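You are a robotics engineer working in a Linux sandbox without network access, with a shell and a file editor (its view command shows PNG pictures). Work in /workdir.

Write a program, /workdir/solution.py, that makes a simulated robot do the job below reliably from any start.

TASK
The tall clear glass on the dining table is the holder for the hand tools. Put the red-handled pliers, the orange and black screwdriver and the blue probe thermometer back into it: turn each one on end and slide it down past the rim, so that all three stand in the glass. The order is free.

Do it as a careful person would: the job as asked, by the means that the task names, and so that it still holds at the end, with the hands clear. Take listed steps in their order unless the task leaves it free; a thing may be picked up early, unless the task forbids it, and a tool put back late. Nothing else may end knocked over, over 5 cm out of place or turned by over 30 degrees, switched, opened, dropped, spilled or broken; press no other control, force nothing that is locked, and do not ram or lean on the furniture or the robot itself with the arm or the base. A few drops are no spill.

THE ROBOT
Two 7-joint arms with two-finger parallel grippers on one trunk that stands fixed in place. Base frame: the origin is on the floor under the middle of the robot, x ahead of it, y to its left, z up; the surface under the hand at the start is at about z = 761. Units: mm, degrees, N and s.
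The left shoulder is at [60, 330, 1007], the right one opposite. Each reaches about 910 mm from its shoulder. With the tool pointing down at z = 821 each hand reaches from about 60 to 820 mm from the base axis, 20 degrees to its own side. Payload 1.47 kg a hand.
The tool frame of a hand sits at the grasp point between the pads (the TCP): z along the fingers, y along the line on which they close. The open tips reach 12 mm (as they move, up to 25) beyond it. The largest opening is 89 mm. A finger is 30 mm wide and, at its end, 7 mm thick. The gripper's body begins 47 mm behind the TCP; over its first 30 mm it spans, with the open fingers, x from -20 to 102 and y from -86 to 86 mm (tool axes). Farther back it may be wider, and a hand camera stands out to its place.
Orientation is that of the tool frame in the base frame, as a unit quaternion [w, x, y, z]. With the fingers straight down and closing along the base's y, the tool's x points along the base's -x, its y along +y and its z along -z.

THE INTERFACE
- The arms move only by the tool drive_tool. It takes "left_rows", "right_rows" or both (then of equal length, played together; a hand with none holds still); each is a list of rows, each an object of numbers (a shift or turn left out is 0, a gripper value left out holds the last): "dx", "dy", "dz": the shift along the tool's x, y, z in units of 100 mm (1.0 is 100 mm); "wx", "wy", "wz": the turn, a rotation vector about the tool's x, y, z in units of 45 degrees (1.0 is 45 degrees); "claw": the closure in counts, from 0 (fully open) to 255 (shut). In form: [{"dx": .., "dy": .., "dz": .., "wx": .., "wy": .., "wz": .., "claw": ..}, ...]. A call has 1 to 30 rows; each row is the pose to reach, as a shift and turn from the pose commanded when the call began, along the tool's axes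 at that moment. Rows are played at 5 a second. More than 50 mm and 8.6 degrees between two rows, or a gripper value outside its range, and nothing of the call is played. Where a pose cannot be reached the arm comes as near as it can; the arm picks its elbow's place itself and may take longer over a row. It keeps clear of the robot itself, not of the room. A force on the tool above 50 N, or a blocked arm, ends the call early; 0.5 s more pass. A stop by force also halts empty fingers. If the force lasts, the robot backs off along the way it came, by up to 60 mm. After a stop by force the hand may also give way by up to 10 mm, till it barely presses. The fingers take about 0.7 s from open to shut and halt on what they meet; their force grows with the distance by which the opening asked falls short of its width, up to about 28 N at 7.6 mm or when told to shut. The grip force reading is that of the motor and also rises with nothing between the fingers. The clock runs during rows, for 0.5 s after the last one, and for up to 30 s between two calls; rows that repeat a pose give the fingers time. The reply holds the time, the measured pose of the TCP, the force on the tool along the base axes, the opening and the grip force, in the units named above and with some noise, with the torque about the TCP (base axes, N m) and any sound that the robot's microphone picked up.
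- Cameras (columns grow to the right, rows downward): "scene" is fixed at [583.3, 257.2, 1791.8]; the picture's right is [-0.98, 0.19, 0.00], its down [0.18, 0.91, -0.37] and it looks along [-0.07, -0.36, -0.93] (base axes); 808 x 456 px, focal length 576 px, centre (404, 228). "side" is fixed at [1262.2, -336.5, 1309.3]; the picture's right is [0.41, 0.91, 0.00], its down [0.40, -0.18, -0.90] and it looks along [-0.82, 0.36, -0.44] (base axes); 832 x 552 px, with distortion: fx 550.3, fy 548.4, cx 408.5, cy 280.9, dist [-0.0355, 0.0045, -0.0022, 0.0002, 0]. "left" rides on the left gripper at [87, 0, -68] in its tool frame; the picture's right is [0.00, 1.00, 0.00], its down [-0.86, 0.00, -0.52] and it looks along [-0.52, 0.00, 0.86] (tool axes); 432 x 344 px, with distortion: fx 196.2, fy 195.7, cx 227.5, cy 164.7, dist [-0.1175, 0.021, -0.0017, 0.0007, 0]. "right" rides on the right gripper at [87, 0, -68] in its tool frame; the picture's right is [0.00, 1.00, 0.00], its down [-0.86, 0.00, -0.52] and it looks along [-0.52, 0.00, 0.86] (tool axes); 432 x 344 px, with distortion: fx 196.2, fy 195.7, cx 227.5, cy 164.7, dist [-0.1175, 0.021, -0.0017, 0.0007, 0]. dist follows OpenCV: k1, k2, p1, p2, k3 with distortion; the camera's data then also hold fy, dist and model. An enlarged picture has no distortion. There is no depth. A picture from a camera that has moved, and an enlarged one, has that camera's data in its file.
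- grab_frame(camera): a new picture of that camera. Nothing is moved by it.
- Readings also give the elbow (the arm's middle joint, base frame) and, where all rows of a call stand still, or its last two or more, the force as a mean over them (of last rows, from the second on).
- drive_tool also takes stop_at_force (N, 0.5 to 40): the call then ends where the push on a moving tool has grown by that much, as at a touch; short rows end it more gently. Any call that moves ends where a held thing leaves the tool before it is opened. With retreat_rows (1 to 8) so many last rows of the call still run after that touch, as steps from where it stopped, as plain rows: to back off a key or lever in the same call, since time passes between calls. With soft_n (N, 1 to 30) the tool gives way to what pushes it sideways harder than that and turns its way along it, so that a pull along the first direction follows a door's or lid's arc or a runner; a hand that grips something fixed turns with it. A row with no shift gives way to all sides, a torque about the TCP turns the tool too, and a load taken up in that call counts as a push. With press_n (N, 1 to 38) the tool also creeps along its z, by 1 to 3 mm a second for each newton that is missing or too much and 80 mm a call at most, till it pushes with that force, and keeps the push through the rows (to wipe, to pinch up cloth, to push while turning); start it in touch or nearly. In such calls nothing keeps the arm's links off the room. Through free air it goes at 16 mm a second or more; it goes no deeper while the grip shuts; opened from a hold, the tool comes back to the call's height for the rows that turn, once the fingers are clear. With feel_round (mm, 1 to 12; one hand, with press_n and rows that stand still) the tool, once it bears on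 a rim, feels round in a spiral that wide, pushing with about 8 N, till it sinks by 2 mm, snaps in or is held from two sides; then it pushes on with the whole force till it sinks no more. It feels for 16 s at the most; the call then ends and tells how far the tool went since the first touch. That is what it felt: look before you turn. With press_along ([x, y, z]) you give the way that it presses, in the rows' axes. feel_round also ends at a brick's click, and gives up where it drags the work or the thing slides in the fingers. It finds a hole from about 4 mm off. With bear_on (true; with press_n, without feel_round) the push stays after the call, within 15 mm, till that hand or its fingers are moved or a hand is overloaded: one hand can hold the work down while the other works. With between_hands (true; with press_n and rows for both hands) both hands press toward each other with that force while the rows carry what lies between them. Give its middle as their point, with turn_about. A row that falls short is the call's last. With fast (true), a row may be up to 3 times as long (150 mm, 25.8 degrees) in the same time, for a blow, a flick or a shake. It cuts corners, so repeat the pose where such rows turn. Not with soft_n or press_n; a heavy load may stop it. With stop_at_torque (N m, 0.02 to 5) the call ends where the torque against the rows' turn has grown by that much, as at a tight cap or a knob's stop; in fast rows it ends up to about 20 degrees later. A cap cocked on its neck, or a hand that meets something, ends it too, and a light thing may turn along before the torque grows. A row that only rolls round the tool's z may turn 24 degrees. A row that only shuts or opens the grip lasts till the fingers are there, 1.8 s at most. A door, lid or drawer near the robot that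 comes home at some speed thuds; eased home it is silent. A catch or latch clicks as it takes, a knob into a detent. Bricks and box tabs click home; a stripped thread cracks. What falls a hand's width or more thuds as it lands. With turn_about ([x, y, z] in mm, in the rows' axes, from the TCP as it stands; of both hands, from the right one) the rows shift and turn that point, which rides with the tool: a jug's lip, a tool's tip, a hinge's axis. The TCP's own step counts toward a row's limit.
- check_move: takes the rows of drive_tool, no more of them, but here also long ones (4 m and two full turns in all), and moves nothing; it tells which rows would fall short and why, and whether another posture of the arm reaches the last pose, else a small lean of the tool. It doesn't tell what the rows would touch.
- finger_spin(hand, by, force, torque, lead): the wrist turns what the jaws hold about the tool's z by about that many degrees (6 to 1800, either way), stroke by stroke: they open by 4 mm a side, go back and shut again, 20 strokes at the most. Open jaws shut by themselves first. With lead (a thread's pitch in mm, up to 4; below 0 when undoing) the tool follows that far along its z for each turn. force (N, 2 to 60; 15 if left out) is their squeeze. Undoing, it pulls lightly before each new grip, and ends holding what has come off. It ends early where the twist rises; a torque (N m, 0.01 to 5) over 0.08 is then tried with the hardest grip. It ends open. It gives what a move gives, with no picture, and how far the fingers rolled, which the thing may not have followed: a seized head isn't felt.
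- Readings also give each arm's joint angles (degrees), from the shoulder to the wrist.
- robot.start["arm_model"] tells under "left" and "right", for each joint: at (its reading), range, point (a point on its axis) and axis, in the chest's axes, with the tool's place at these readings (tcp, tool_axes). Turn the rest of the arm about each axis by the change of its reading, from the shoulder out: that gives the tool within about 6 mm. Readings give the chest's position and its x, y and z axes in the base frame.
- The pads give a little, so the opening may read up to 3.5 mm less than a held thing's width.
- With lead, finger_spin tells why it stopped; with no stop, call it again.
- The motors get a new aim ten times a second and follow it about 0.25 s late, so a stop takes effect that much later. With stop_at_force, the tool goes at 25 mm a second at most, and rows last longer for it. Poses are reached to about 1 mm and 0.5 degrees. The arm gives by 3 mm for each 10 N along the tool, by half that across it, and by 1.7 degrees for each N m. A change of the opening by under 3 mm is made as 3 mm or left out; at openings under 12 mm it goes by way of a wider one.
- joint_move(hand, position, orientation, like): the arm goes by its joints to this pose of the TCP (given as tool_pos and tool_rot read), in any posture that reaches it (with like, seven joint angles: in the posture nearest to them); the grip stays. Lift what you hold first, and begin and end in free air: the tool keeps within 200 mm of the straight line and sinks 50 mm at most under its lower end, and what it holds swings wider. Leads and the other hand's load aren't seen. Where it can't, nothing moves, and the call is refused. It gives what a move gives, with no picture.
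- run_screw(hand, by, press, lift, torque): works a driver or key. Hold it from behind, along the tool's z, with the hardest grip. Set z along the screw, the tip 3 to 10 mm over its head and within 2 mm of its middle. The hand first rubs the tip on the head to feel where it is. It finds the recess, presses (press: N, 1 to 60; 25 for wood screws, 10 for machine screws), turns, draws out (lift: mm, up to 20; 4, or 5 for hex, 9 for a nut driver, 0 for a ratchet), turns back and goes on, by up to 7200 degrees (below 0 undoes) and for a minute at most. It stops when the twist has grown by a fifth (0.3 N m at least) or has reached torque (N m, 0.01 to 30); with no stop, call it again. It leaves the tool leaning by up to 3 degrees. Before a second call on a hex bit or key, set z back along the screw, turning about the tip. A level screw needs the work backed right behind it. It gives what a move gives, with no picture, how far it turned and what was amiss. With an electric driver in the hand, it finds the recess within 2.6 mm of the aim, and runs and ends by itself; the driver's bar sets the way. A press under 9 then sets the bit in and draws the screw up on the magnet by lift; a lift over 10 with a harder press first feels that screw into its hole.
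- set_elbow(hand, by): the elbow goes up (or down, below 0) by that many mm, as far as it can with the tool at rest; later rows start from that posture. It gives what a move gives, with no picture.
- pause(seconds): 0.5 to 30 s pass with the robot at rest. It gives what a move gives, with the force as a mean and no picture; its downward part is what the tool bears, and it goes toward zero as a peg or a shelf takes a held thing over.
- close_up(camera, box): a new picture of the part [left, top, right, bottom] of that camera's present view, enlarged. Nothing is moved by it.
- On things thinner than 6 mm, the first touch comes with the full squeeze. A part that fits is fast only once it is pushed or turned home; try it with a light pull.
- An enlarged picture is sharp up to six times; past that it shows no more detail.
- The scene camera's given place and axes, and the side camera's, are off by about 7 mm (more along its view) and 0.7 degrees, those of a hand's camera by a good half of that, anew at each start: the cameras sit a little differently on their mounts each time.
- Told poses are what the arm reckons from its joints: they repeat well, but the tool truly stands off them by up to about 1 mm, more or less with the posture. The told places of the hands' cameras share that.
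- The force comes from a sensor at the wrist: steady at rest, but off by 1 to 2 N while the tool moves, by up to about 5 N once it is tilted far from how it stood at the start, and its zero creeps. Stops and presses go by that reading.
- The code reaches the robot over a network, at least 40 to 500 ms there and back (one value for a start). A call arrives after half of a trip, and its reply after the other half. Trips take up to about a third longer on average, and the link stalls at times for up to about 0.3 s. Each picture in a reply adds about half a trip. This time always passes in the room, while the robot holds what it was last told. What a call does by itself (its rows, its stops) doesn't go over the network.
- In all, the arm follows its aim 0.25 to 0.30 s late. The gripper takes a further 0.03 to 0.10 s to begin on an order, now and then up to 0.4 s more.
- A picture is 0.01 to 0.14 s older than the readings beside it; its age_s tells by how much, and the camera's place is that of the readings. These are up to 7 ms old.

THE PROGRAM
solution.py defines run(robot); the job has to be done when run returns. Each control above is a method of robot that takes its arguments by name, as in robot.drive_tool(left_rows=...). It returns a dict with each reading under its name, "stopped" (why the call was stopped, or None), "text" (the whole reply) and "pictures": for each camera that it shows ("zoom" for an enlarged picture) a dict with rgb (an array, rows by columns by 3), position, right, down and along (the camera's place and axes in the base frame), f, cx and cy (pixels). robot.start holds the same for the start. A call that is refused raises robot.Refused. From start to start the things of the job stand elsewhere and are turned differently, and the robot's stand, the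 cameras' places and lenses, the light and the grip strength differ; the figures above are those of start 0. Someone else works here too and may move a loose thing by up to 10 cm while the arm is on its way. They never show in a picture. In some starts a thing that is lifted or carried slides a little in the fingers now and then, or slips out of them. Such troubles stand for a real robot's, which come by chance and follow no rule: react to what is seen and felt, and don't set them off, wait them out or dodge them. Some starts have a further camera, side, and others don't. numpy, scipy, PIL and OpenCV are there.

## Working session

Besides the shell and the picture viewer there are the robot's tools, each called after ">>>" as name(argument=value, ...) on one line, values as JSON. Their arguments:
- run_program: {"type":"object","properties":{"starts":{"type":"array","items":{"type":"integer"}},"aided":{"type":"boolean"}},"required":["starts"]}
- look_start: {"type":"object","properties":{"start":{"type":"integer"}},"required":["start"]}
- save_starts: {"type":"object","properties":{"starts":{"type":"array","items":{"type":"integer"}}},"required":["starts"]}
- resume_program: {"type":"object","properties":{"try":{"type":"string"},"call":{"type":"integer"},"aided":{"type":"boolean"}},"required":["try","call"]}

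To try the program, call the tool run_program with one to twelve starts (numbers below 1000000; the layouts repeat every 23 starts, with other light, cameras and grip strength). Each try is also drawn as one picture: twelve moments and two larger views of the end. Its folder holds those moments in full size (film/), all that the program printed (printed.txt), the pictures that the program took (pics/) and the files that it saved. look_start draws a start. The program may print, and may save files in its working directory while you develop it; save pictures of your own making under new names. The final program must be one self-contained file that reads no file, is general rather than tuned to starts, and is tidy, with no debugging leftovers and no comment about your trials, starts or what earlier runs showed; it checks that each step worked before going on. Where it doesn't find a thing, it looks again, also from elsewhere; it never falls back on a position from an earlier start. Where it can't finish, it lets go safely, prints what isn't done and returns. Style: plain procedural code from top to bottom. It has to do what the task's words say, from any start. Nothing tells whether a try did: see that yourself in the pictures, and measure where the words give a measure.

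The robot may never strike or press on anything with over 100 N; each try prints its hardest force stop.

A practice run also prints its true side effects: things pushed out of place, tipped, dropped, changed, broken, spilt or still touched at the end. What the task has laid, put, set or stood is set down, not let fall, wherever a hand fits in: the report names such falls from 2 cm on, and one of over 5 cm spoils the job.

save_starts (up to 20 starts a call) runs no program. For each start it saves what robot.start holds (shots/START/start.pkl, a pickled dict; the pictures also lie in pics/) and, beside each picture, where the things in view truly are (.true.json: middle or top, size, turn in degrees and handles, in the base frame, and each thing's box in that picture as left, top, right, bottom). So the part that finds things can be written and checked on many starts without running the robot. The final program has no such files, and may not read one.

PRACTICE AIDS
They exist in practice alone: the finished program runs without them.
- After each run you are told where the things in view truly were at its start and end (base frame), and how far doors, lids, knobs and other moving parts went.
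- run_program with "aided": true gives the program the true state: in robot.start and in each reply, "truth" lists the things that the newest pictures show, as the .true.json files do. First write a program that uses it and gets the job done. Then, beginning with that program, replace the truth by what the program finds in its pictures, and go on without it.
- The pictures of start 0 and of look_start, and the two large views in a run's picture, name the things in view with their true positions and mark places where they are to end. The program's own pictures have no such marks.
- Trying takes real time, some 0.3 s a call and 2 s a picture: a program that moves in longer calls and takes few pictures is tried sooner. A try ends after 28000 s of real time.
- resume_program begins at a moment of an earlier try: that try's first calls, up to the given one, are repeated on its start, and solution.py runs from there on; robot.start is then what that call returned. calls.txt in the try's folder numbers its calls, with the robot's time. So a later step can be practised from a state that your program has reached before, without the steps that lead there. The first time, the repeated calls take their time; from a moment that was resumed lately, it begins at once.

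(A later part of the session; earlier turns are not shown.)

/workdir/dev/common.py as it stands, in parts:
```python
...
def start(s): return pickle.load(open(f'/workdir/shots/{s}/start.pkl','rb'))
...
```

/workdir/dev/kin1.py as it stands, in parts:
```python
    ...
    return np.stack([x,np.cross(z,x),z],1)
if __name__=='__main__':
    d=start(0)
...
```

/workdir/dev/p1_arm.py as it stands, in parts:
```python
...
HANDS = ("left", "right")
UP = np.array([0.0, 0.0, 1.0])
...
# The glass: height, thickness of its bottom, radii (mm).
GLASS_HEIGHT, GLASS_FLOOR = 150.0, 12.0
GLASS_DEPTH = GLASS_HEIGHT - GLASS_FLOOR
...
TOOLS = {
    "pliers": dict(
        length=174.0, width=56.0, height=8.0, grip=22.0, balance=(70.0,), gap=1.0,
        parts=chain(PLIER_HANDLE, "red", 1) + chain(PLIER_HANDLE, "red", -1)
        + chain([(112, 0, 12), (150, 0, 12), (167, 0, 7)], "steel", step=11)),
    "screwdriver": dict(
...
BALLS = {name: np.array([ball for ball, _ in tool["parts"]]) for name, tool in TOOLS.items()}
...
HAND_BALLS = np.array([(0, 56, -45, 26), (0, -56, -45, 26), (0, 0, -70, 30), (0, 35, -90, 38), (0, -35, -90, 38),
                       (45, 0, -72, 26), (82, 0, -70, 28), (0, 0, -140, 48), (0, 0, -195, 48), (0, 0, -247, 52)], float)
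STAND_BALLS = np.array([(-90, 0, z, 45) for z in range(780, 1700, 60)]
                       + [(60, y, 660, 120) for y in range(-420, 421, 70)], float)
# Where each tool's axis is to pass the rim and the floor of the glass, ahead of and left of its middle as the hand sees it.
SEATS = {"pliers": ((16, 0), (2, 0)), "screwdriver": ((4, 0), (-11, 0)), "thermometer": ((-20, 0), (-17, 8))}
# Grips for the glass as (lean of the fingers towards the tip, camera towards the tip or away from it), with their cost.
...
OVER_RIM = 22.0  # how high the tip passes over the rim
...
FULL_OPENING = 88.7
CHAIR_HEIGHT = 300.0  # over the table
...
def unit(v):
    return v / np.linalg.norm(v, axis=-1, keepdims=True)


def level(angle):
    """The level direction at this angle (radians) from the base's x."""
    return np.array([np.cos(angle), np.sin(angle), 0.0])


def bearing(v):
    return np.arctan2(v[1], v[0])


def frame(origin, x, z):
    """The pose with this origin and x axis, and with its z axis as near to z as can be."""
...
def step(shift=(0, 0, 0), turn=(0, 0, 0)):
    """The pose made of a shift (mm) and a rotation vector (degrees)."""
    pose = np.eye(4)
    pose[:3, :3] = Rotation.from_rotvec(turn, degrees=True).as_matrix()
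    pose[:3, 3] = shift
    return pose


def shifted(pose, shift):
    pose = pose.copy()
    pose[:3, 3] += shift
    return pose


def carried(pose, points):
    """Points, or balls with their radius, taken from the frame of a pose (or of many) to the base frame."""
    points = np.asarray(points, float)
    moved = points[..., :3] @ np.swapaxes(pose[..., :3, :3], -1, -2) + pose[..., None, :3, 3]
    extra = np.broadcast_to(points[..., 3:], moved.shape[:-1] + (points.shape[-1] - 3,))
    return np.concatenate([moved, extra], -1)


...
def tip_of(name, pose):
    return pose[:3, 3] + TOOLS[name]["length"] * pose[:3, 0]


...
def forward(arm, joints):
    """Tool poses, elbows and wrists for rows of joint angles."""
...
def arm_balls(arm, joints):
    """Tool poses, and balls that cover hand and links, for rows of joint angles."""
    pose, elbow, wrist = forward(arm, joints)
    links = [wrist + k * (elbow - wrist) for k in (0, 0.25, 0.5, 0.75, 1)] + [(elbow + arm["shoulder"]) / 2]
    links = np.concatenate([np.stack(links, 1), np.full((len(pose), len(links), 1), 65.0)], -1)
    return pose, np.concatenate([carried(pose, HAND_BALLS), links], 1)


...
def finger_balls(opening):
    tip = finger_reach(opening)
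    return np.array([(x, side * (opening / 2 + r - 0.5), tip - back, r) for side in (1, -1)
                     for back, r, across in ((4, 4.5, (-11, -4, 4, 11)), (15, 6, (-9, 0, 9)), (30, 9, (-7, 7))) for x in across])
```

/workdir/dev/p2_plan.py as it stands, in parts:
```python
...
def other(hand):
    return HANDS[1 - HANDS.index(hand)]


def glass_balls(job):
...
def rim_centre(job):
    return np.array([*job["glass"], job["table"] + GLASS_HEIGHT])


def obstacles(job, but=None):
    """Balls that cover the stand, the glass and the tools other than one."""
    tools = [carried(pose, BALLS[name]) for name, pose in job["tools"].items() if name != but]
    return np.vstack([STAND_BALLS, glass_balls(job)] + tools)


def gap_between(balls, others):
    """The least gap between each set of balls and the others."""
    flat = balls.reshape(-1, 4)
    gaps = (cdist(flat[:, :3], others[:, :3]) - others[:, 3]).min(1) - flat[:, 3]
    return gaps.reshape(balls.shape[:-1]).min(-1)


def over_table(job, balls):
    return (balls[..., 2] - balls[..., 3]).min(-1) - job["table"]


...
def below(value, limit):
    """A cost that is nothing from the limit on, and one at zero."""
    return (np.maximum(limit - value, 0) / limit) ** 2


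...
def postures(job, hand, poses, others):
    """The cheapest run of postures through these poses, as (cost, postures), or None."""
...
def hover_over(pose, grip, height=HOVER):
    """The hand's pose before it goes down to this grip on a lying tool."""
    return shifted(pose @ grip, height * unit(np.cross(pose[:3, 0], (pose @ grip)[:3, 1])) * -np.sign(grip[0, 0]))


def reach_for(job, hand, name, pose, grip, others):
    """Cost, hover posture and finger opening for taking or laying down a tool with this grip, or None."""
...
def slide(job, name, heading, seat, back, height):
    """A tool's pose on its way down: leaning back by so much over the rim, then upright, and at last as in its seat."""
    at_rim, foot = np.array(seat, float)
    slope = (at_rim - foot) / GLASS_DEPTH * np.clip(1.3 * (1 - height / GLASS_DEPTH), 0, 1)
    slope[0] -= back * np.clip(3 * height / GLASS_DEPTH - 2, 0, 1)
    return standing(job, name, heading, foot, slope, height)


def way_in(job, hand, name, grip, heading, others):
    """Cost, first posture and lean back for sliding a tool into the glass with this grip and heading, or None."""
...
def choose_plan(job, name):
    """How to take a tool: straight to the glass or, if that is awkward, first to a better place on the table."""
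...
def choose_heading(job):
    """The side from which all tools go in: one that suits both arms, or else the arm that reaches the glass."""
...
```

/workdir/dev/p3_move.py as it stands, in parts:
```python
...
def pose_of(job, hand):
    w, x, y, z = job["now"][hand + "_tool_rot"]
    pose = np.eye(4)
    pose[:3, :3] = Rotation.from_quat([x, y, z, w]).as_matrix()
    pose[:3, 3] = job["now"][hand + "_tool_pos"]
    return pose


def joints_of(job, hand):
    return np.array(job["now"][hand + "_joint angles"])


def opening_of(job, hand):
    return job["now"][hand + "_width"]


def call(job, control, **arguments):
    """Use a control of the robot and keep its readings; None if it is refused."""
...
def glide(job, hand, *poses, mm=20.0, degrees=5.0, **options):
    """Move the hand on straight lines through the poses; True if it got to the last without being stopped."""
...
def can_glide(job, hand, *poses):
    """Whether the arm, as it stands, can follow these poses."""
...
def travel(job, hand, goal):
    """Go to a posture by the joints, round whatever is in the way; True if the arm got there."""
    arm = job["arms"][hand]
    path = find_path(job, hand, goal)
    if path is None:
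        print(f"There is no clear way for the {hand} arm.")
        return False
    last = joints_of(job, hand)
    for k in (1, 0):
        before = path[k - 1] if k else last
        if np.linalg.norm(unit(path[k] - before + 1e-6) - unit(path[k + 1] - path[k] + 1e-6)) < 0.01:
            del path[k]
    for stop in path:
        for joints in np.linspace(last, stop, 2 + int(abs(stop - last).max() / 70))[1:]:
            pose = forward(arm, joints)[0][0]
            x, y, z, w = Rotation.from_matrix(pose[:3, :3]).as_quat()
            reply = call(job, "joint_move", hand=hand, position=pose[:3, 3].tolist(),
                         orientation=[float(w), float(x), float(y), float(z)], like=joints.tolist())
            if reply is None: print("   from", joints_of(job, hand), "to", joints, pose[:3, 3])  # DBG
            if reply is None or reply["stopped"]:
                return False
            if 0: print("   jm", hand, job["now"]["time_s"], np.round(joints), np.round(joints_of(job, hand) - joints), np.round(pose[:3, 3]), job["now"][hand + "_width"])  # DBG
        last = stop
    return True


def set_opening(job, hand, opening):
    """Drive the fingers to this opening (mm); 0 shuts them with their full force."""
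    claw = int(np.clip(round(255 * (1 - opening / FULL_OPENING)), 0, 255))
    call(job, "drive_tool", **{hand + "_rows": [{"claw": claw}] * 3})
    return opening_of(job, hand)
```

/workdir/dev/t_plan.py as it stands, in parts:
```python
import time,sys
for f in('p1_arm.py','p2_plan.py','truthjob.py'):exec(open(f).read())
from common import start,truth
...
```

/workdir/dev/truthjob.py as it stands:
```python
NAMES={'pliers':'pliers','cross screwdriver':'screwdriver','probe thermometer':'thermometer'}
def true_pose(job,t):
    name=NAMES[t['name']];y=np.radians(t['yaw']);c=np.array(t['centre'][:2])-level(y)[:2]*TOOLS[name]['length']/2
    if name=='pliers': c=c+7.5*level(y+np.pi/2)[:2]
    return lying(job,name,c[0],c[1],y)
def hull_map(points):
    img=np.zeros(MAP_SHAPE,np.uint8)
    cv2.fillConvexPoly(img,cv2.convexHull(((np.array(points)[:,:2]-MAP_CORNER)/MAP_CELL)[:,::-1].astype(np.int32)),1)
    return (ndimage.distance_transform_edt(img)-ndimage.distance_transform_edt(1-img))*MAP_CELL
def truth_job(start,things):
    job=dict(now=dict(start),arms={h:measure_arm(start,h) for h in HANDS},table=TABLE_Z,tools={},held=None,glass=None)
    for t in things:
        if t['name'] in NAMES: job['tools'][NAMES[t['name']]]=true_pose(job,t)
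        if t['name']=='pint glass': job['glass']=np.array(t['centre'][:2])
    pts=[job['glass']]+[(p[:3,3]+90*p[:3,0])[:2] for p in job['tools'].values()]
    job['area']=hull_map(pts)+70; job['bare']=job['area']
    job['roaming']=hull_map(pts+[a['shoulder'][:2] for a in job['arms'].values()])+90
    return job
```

View /workdir/m0.png

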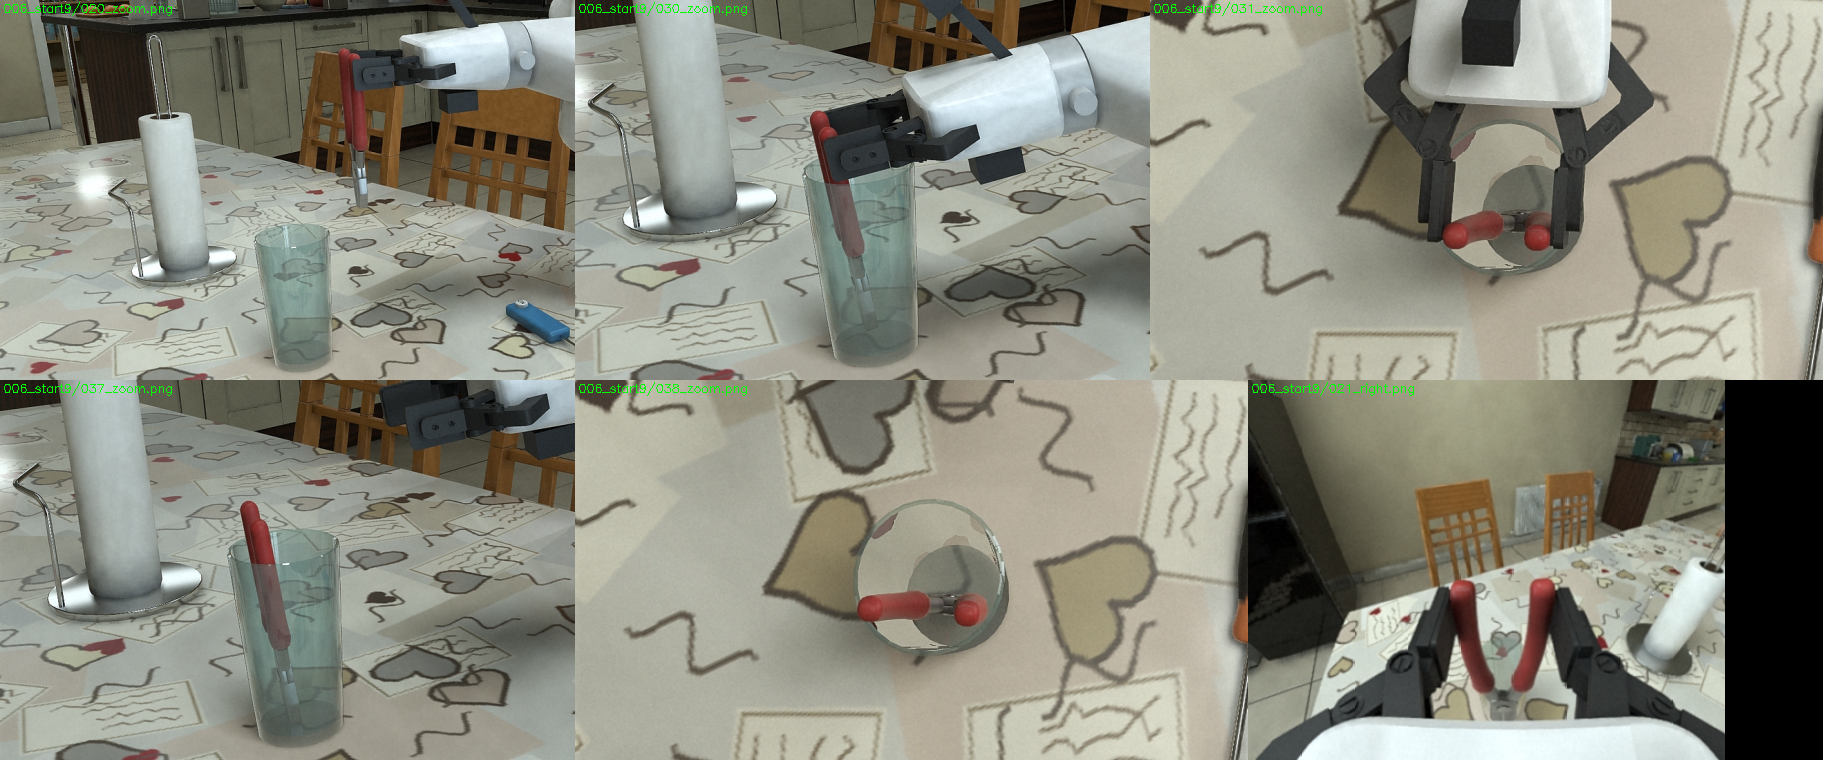

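```bash
cd /workdir/dev; python3 - <<'E'
s=open('p1_arm.py').read()
s=s.replace('150.0, 12.0','150.0, 8.0').replace('grip=22.0','grip=20.0')
s=s.replace('(0, 0, -140, 48),','(0, 0, -140, 48), (-42, 0, -125, 28),\n                      ')
s=s.replace('''SEATS = {"pliers": ((16, 0), (2, 0)), "screwdriver": ((4, 0), (-11, 0)), "thermometer": ((-20, 0), (-17, 8))}''','''SEATS = {"pliers": ((15, 0), (2, 0)), "screwdriver": ((4, 0), (-11, 0)), "thermometer": ((-19, 0), (-16, 9))}''')
open('p1_arm.py','w').write(s)
s=open('p3_move.py').read()
a=s.index('    for stop in path:');b=s.index('def set_opening')
s=s[:a]+'''    for stop in path:
        for joints in np.linspace(last, stop, 2 + int(abs(stop - last).max() / 70))[1:]:
            pose = forward(arm, joints)[0][0]
            x, y, z, w = Rotation.from_matrix(pose[:3, :3]).as_quat()
            reply = call(job, "joint_move", hand=hand, position=pose[:3, 3].tolist(),
                         orientation=[float(w), float(x), float(y), float(z)], like=joints.tolist())
            if reply is None:
                poses = forward(arm, np.linspace(last, joints, 9)[1:])[0]
                if not (can_glide(job, hand, *poses) and glide(job, hand, *poses, mm=30, degrees=8)):
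                    return False
                print("   glided; joints off by", joints_of(job, hand) - joints)  # DBG
            elif reply["stopped"]:
                return False
            last = joints
    return True


'''+s[b:]
open('p3_move.py','w').write(s)
E
cat > p4_cam.py <<'E'


# ---------------------------------------------------------------- cameras

def make_view(camera, picture):
    """A picture with its camera's told pose (x right, y down, z ahead) and lens."""
    told = frame(picture["position"], picture["right"], picture["along"])
    lens = np.array([picture["f"], picture.get("fy", picture["f"])]), np.array([picture["cx"], picture["cy"]])
    return dict(camera=camera, rgb=np.asarray(picture["rgb"], np.uint8), told=told, focal=lens[0], centre=lens[1],
                dist=np.array(picture.get("dist", np.zeros(5)), float))


def eye_of(job, view):
    """Where the camera of a view truly stood."""
    return view["told"] @ job["askew"][view["camera"]]


def project(job, view, points):
    """Pixels (column, row) of points; those behind the camera or far aside land outside the picture."""
    eye = eye_of(job, view)
    local = (np.asarray(points, float)[..., :3] - eye[:3, 3]) @ eye[:3, :3]
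    x, y = np.moveaxis(local[..., :2] / np.maximum(local[..., 2:], 1e-3), -1, 0)
    k1, k2, p1, p2, k3 = view["dist"]
    r2 = np.minimum(x * x + y * y, 4)
    radial = 1 + r2 * (k1 + r2 * (k2 + r2 * k3))
    bent = np.stack([x * radial + 2 * p1 * x * y + p2 * (r2 + 2 * x * x), y * radial + p1 * (r2 + 2 * y * y) + 2 * p2 * x * y], -1)
    return np.clip(bent * view["focal"] + view["centre"] - 0.5, -2e4, 2e4)


def local_rays(view, pixels):
    """Directions of pixels in the camera's own frame."""
    bent = (np.asarray(pixels, float).reshape(-1, 1, 2) + 0.5 - view["centre"]) / view["focal"]
    until = (cv2.TERM_CRITERIA_COUNT, 20, 0)
    flat = cv2.undistortPointsIter(bent, np.eye(3), view["dist"], None, None, until).reshape(-1, 2)
    return unit(np.column_stack([flat, np.ones(len(flat))]))


def on_level(eye, rays, z):
    """Where a camera's rays meet the level z."""
    rays = rays @ eye[:3, :3].T
    return eye[:3, 3] + rays * ((z - eye[2, 3]) / np.minimum(rays[:, 2], -1e-3))[:, None]


def sample(image, pixels):
    """An image's values at pixels of any shape; nothing outside it."""
    flat = np.float32(pixels).reshape(-1, 2)
    rows = np.pad(flat, ((0, -len(flat) % 1024), (0, 0))).reshape(-1, 1024, 2)
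    values = cv2.remap(image, rows, None, cv2.INTER_LINEAR)
    return values.reshape((-1,) + image.shape[2:])[:len(flat)].reshape(pixels.shape[:-1] + image.shape[2:])


def in_picture(view, pixels):
    height, width = view["rgb"].shape[:2]
    return (pixels[..., 0] > 1) & (pixels[..., 0] < width - 2) & (pixels[..., 1] > 1) & (pixels[..., 1] < height - 2)


def robot_balls(job):
    """Balls that cover both arms as they stand, fingers included."""
    balls = []
    for hand in HANDS:
        balls += [arm_balls(job["arms"][hand], joints_of(job, hand))[1][0],
                  carried(pose_of(job, hand), finger_balls(opening_of(job, hand)))]
    return balls


def look(job, camera, balls=None):
    """A new view from a camera, enlarged to these balls if any are given; None if they are out of its sight."""
    if balls is None:
        reply = call(job, "grab_frame", camera=camera)
    else:
        whole = dict(job["first"][camera])
        if camera in HANDS:
            whole["told"] = pose_of(job, camera) @ job["mounts"][camera]
        balls = np.asarray(balls, float)
        outline = balls[:, None, :3] + balls[:, None, 3:] * np.vstack([np.eye(3), -np.eye(3)])
        pixels = project(job, whole, outline.reshape(-1, 3))
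        if in_picture(whole, pixels).mean() < 0.4:
            return None
        size = np.array(whole["rgb"].shape[1::-1])
        low, high = np.maximum(pixels.min(0), 0), np.minimum(pixels.max(0) + 1, size)
        reply = call(job, "close_up", camera=camera, box=[int(v) for v in (*low, *high)])
    if reply is None:
        return None
    view = make_view(camera, reply["pictures"][camera if balls is None else "zoom"])
    view["robot"] = robot_balls(job)
    job["log"].append(dict(view=view, label=job.get("label"), now={k: v for k, v in job["now"].items() if k not in ("pictures", "text")}, held=job["held"]))  # DBG
    return view


def viewpoints(job, hand, eye, target, rolls, others):
    """(cost, posture) for each roll at which a hand's camera can look from eye at a target, with the hand up high."""
    found = []
    for roll in rolls:
        ahead = unit(target - eye)
        camera = frame(eye, np.cross(ahead, UP), ahead) @ step(turn=(0, 0, roll)) @ step(turn=(-8, 0, 0))
        pose = camera @ np.linalg.inv(job["mounts"][hand])
        balls = np.vstack([carried(pose, HAND_BALLS), carried(pose, finger_balls(FULL_OPENING))])
        if over_table(job, balls) < CHAIR_HEIGHT or gap_between(balls, others) < 50:
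            continue
        reach = postures(job, hand, [pose], others)
        if reach:
            found.append((reach[0] + 3 * below(gap_between(balls, others), 200), reach[1][0]))
    return found


def watch(job, hand, target, towards, distance, rolls=range(0, 360, 30), keep_off=()):
    """Take a hand to where its camera sees the target from about this direction and distance; True if it got there."""
    others = np.vstack([obstacles(job), *keep_off])
    rated = []
    for swing in (0, -20, 20, -40, 40, -60, 60):
        for rise in (42, 55, 68):
            for factor in (1.0, 1.25, 1.6):
                away = np.cos(np.radians(rise)) * level(towards + np.radians(swing)) + np.sin(np.radians(rise)) * UP
                extra = (swing / 35) ** 2 + ((rise - 42) / 30) ** 2 + 2 * (factor - 1)
                for cost, joints in viewpoints(job, hand, target + factor * distance * away, target, rolls, others):
                    rated.append((cost + extra + abs(joints - joints_of(job, hand)).max() / 250, joints))
    for _, joints in sorted(rated, key=lambda option: option[0])[:3]:
        if travel(job, hand, joints):
            return True
    return False


def idle_balls(job, hand):
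    return arm_balls(job["arms"][hand], joints_of(job, hand))[1][0]


def side_of(hand):
    return 1 if hand == "left" else -1


def set_up_cameras(job, start):
    job["first"] = {camera: make_view(camera, picture) for camera, picture in start["pictures"].items()}
    job["askew"] = {camera: np.eye(4) for camera in job["first"]}
    job["mounts"] = {hand: np.linalg.inv(pose_of(job, hand)) @ job["first"][hand]["told"] for hand in HANDS}
    for view in job["first"].values():
        view["robot"] = robot_balls(job)
E
cat > proto_main.py <<'E'


import pickle
def truths(job,label,r=None):
    r=r or job["now"]
    out={t["name"]:t for t in r["truth"] if "size" in t and t["name"][:3]!="kit"}
    if label: print(label, ' | '.join(f"{t['name'][:3]} {np.int32(t['centre'])} y{t['yaw']:.0f} t{t['tilt']} z{int(t['foot_top_z'][0])}" for t in out.values() if t['centre'][2]>790 or label=="rested"))
    return out

def sync(job,skip):
    for t in truths(job,None).values():
        if NAMES.get(t["name"]) in job["tools"] and NAMES[t["name"]] not in skip: job["tools"][NAMES[t["name"]]]=true_pose(job,t)
        if t["name"]=="pint glass": job["glass"]=np.array(t["centre"][:2])

def run(robot):
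    np.set_printoptions(precision=1,suppress=True,linewidth=200)
    job=truth_job(robot.start,robot.start["truth"]);job["robot"]=robot;job["log"]=[]
    set_up_cameras(job,robot.start)
    try: go(job)
    finally:
        for e in job["log"]: e["view"]=dict(e["view"],rgb=cv2.imencode(".png",e["view"]["rgb"])[1])
        pickle.dump(dict(start={k:v for k,v in robot.start.items()},log=job["log"]),open("log.pkl","wb"))

def go(job):
    robot=job["robot"]
    middle=np.mean([p[:3,3]+60*p[:3,0] for p in job["tools"].values()],0);out=bearing(middle);middle=middle+80*level(out)
    job["label"]="survey"
    for swing,rolls,dist in((25,(-30,0,30),600),(70,(60,90,120,-60,-90,-120),520)):
        for hand in HANDS:
            print("survey",hand,watch(job,hand,middle,out+np.pi-side_of(hand)*np.radians(swing),dist,rolls,[idle_balls(job,other(hand))]),pose_of(job,hand)[:3,3])
            look(job,hand)
    look(job,"scene")
    job["label"]="glass"
    for cam in job["first"]: look(job,cam,[(*rim_centre(job)-75*UP,110)]);look(job,cam,[(*rim_centre(job),60)])
    job["heading"]=choose_heading(job);done=set()
    for name in TOOLS:
      for k in range(4):
        job["label"]="table";look(job,"side");look(job,"scene");sync(job,done)
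        plan=choose_plan(job,name)
        if plan is None: print("NO PLAN",name);break
        hand=plan["hand"];grip=plan["grip"];w=TOOLS[name]["width"];arm=job["arms"][hand]
        print(name,hand,plan["lean"],round(plan["cost"],1),plan["rest"] is None)
        keep=[arm_balls(arm,plan["posture"])[1][0],idle_balls(job,hand)]
        if plan["rest"] is None:
            heading=plan["heading"];keep.append(arm_balls(arm,way_in(job,hand,name,grip,heading,STAND_BALLS)[1])[1][0])
        else: keep.append(arm_balls(arm,reach_for(job,hand,name,plan["rest"],grip,obstacles(job,name))[1])[1][0])
        ok=watch(job,other(hand),rim_centre(job)+40*UP-40*level(job["heading"]),job["heading"]+np.pi+side_of(hand)*np.radians(65),480,keep_off=keep)
        print("observer",ok,pose_of(job,other(hand))[:3,3])
        set_opening(job,hand,plan["opening"])
        if not travel(job,hand,plan["posture"]): return
        job["label"]="hover "+name;look(job,hand);sync(job,done);pose=job["tools"][name]
        look(job,other(hand),carried(pose,BALLS[name])+[0,0,0,25]);look(job,"scene",carried(pose,BALLS[name])+[0,0,0,25])
        down=pose@grip;hover=hover_over(pose,grip);up=unit((hover-down)[:3,3])
        glide(job,hand,hover,shifted(down,up*8))
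        glide(job,hand,down,mm=3,stop_at_force=5)
        print("shut",set_opening(job,hand,0),job["now"][hand+"_finger_force"],job["now"][hand+"_force"])
        job["held"]=dict(hand=hand,name=name,in_hand=np.linalg.inv(grip))
        ok=glide(job,hand,hover,mm=10)
        if ok and plan["rest"] is not None:
            rest=plan["rest"]
            f=reach_for(job,hand,name,rest,grip,obstacles(job,name))
            ok=travel(job,hand,f[1])
            if ok:
                job["label"]="rest "+name
                for cam in (*HANDS,"scene"): look(job,cam,carried(pose_of(job,hand)@np.linalg.inv(grip),BALLS[name])+[0,0,0,25])
                glide(job,hand,shifted(rest@grip,UP*8));glide(job,hand,rest@grip,mm=1.5,stop_at_force=3)
                set_opening(job,hand,f[2]);job["held"]=None;job["tools"][name]=rest
                glide(job,hand,hover_over(rest,grip));look(job,hand);truths(job,"rested")
                continue
        if ok:
            cost,q,back=way_in(job,hand,name,grip,heading,np.vstack([STAND_BALLS,glass_balls(job)]))
            ok=travel(job,hand,q)
        if not ok:
            print("LOST",opening_of(job,hand))
            if opening_of(job,hand)>5: return
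            job["held"]=None;call(job,"pause",seconds=1);glide(job,hand,shifted(pose_of(job,hand),UP*40));continue
        S=lambda h:slide(job,name,heading,SEATS[name],back,h)@grip
        for lab in("staged","above"):
            P=pose_of(job,hand)@np.linalg.inv(grip);job["label"]=lab+" "+name
            for cam in (*HANDS,"scene"): look(job,cam,np.vstack([carried(P,BALLS[name])+[0,0,0,20],[(*rim_centre(job),60)]]))
            sync(job,done|{name})
            if lab=="staged":
                print("expect centre",P[:3,3]+P[:3,0]*TOOLS[name]["length"]/2);truths(job,lab)
                glide(job,hand,S(GLASS_DEPTH+OVER_RIM))
        low=8 if name=="pliers" else -4
        ok=glide(job,hand,*[S(h) for h in (142,118,95,62,33,14)],mm=5,stop_at_force=4)
        ok2=ok and glide(job,hand,S(low),mm=1.2,stop_at_force=2.5)
        P=pose_of(job,hand)@np.linalg.inv(grip)
        print("down",ok,ok2,"tip",tip_of(name,P),job["now"][hand+"_force"])
        job["label"]="down "+name;look(job,"side",[(*rim_centre(job)-20*UP,140)]);truths(job,"down")
        set_opening(job,hand,w+12)
        job["held"]=None;job["tools"][name]=slide(job,name,heading,SEATS[name],back,0);done.add(name)
        glide(job,hand,pose_of(job,hand)@step((0,0,-70)),mm=10)
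        glide(job,hand,shifted(pose_of(job,hand),UP*60-40*level(heading)))
        job["label"]="released "+name
        for cam in job["first"]: look(job,cam,[(*rim_centre(job)-20*UP,130)])
        truths(job,"released")
        break
E
cat p1_arm.py p2_plan.py p3_move.py p4_cam.py truthjob.py proto_main.py > ../solution.py
```

```text
(no output)
```

>>> run_program(starts=[1,9], aided=true)

```text
start 1: the program ran to its end; ended at 156 s after 141 calls; force stops 0; side effects: none; picture: runs/007_start1/film.png
truly, at the start (base frame, mm): probe thermometer middle [630.0, 153.0, 769.0], turned 50.0 degrees; pint glass middle [739.0, 39.0, 836.0], turned -125.0 degrees; pliers middle [449.0, -74.0, 769.0], turned -124.0 degrees; cross screwdriver middle [681.0, 104.0, 776.0], turned 45.0 degrees; probe thermometer button middle [571.0, 83.0, 779.0], slid to -0.0 (shut 0.0, open 3.0)
truly, at the end (base frame, mm): probe thermometer middle [713.0, 54.0, 908.0], turned -24.0 degrees; pint glass middle [739.0, 39.0, 836.0], turned -125.0 degrees; pliers middle [743.0, 51.0, 856.0], turned -78.0 degrees; cross screwdriver middle [740.0, 37.0, 869.0], turned 160.0 degrees; probe thermometer button middle [656.0, 74.0, 978.0], slid to -0.0 (shut 0.0, open 3.0)
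truly, parts that move: probe thermometer button slides from 0 (shut) to 3 (open) mm: -0 at the start, -0 to -0 on the way, -0 at the end
survey left True [ 423.1  284.  1156.9]
survey right True [ 460.  -214.3 1156.8]
survey left True [ 586.8  310.6 1103.2]
survey right True [ 625.8 -217.2 1103.5]
pliers left (2, -1) 0.3 True
observer True [ 592.3 -149.2 1265. ]
shut 55.1 27.1 [-0.4, 0.3, 2.4]
expect centre [ 664.8   60.9 1020.5]
staged pin [739  39 836] y-125 t0 z761 | pli [ 668   68 1021] y170 t89 z934
down True True tip [740.8  38.3 776.4] [-1.2, -0.6, -0.1]
down pin [739  39 836] y-125 t0 z761 | pli [752  43 863] y160 t84 z777
released pin [739  39 836] y-125 t0 z761 | pli [753  44 856] y169 t85 z769
screwdriver right (32, 1) 0.6 True
observer True [ 656.7  367.9 1167.5]
shut 33.6 27.5 [0.1, -0.6, -0.1]
   STOPPED drive_tool stopped in row 9 (right hand): the held thing left the tool; the commanded pose is now the measured one
LOST 1.7
screwdriver right (32, 1) 0.7 True
observer True [ 656.9  367.3 1167.5]
shut 33.6 28.2 [0.0, -0.5, 0.1]
expect centre [ 651.7   65.8 1035. ]
staged pin [739  39 836] y-125 t0 z761 | pli [753  44 856] y169 t85 z769 | cro [ 652   65 1035] y-33 t91 z933
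   STOPPED drive_tool stopped in row 14 (right hand): the force on the tool changed by as much as was asked; the commanded pose now lies on the row's line, as far along as the tool got
down True False tip [728.2  42.9 771. ] [0.6, -0.6, 1.1]
down pin [739  39 836] y-125 t0 z761 | pli [753  45 856] y171 t85 z769 | cro [738  39 872] y164 t84 z769
released pin [739  39 836] y-125 t0 z761 | pli [753  45 856] y171 t85 z769 | cro [742  38 872] y166 t81 z768
thermometer right (20, 1) 0.5 True
observer True [ 656.8  367.3 1167.5]
shut 31.9 28.0 [-0.2, -0.3, 0.0]
expect centre [ 649.1   76.8 1040.2]
staged pro [ 662   71 1038] y-17 t97 z930 | pin [739  39 836] y-125 t0 z761 | pli [753  45 856] y171 t85 z769 | cro [742  38 872] y166 t81 z768
   STOPPED drive_tool stopped in row 18 (right hand): the force on the tool changed by as much as was asked; the commanded pose now lies on the row's line, as far along as the tool got
down False False tip [729.1  53.7 858.3] [0.8, -0.1, 0.6]
down pro [738  47 963] y2 t98 z855 | pin [739  39 836] y-125 t0 z761 | pli [749  49 856] y-134 t89 z769 | cro [740  36 869] y160 t69 z767
released pro [713  54 908] y-24 t119 z811 | pin [739  39 836] y-125 t0 z761 | pli [743  51 856] y-78 t91 z768 | cro [740  37 869] y160 t69 z767

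start 9: the program ran to its end; ended at 132 s after 121 calls; force stops 0; side effects: none; picture: runs/007_start9/film.png
truly, at the start (base frame, mm): probe thermometer middle [485.0, -35.0, 769.0], turned 117.0 degrees; pint glass middle [787.0, -39.0, 836.0], turned 107.0 degrees; pliers middle [417.0, -199.0, 769.0], turned -150.0 degrees; cross screwdriver middle [753.0, 139.0, 776.0], turned 10.0 degrees; probe thermometer button middle [527.0, -116.0, 779.0], slid to -0.0 (shut 0.0, open 3.0)
truly, at the end (base frame, mm): probe thermometer middle [766.0, -44.0, 877.0], turned 78.0 degrees; pint glass middle [787.0, -39.0, 836.0], turned 107.0 degrees; pliers middle [795.0, -25.0, 857.0], turned -165.0 degrees; cross screwdriver middle [795.0, -36.0, 871.0], turned -175.0 degrees; probe thermometer button middle [755.0, -56.0, 967.0], slid to -0.0 (shut 0.0, open 3.0)
truly, parts that move: probe thermometer button slides from 0 (shut) to 3 (open) mm: -0 at the start, -0 to -0 on the way, -0 at the end
survey left True [ 443.4  213.7 1158. ]
survey right True [ 401.7 -282.8 1159.3]
survey left True [ 608.5  213.9 1103.8]
survey right True [ 564.1 -311.8 1104.2]
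pliers right (2, -1) 0.4 True
observer True [ 579.4  203.8 1188.4]
shut 55.2 27.8 [-0.4, 0.1, 2.1]
expect centre [ 713.   -63.  1020.2]
staged pin [787 -39 836] y107 t0 z761 | pli [ 712  -52 1020] y147 t89 z933
down True True tip [788.3 -40.  777.1] [0.2, -0.2, -2.1]
down pin [787 -39 836] y107 t0 z761 | pli [796 -26 863] y-168 t84 z776
released pin [787 -39 836] y107 t0 z761 | pli [795 -25 857] y-165 t85 z770
screwdriver right (20, 1) 0.3 True
observer True [ 519.3  269.9 1269.3]
shut 33.6 27.9 [0.3, 0.0, 0.1]
expect centre [ 700.   -65.  1034.9]
staged pin [787 -39 836] y107 t0 z761 | pli [795 -25 857] y-165 t85 z770 | cro [ 700  -64 1034] y91 t90 z932
   STOPPED drive_tool stopped in row 14 (right hand): the force on the tool changed by as much as was asked; the commanded pose now lies on the row's line, as far along as the tool got
down True False tip [776.3 -42.7 771.6] [0.6, -0.2, 0.8]
down pin [787 -39 836] y107 t0 z761 | pli [795 -25 857] y-165 t85 z770 | cro [786 -37 872] y-168 t83 z769
released pin [787 -39 836] y107 t0 z761 | pli [795 -25 857] y-165 t85 z770 | cro [795 -36 871] y-175 t75 z769
thermometer right (10, -1) 0.7 True
observer True [ 580.2  204.2 1188.5]
shut 31.9 27.5 [0.7, 0.0, 0.1]
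expect centre [ 692.2  -59.  1040.2]
staged pro [ 693  -57 1040] y115 t90 z933 | pin [787 -39 836] y107 t0 z761 | pli [795 -25 857] y-165 t85 z770 | cro [795 -36 871] y-175 t75 z769
   STOPPED drive_tool stopped in row 14 (right hand): the force on the tool changed by as much as was asked; the commanded pose now lies on the row's line, as far along as the tool got
down True False tip [768.3 -34.5 770. ] [0.5, -0.3, 0.7]
down pro [769 -40 877] y91 t91 z769 | pin [787 -39 836] y107 t0 z761 | pli [795 -25 857] y-165 t85 z770 | cro [795 -36 871] y-175 t75 z769
released pro [766 -44 877] y78 t93 z768 | pin [787 -39 836] y107 t0 z761 | pli [795 -25 857] y-165 t85 z770 | cro [795 -36 871] y-175 t75 z769
```

```bash
cd /workdir; cat > dev/logs.py <<'E'
import pickle,cv2,numpy as np,sys
def load(run):
    d=pickle.load(open(f'/workdir/runs/{run}/log.pkl','rb'))
    for e in d['log']: e['view']['rgb']=cv2.imdecode(e['view']['rgb'],1)
    return d
def montage(ims,cols,H,out='/workdir/m0.png'):
    ims=[cv2.resize(im,(round(im.shape[1]*H/im.shape[0]),H),interpolation=cv2.INTER_AREA) for im in ims]
    rows=[np.hstack(ims[i:i+cols]) for i in range(0,len(ims),cols)];W=max(r.shape[1] for r in rows)
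    cv2.imwrite(out,np.vstack([np.pad(r,((0,0),(0,W-r.shape[1]),(0,0))) for r in rows]))
def tag(rgb,t):
    im=np.ascontiguousarray(rgb[:,:,::-1]);cv2.putText(im,t,(3,16),0,.55,(0,255,0),2);return im
if __name__=='__main__':
    d=load(sys.argv[1]);keys=sys.argv[4:]
    montage([tag(e['view']['rgb'],f"{i} {e['label']} {e['view']['camera']}") for i,e in enumerate(d['log']) if any(k in f"{e['label']} {e['view']['camera']}" or k==str(i) for k in keys)],int(sys.argv[2]),int(sys.argv[3]))
E
python3 dev/logs.py 007_start1 4 290 survey "glass left" "glass right" "staged therm" "released therm"
```

```text
(no output)
```

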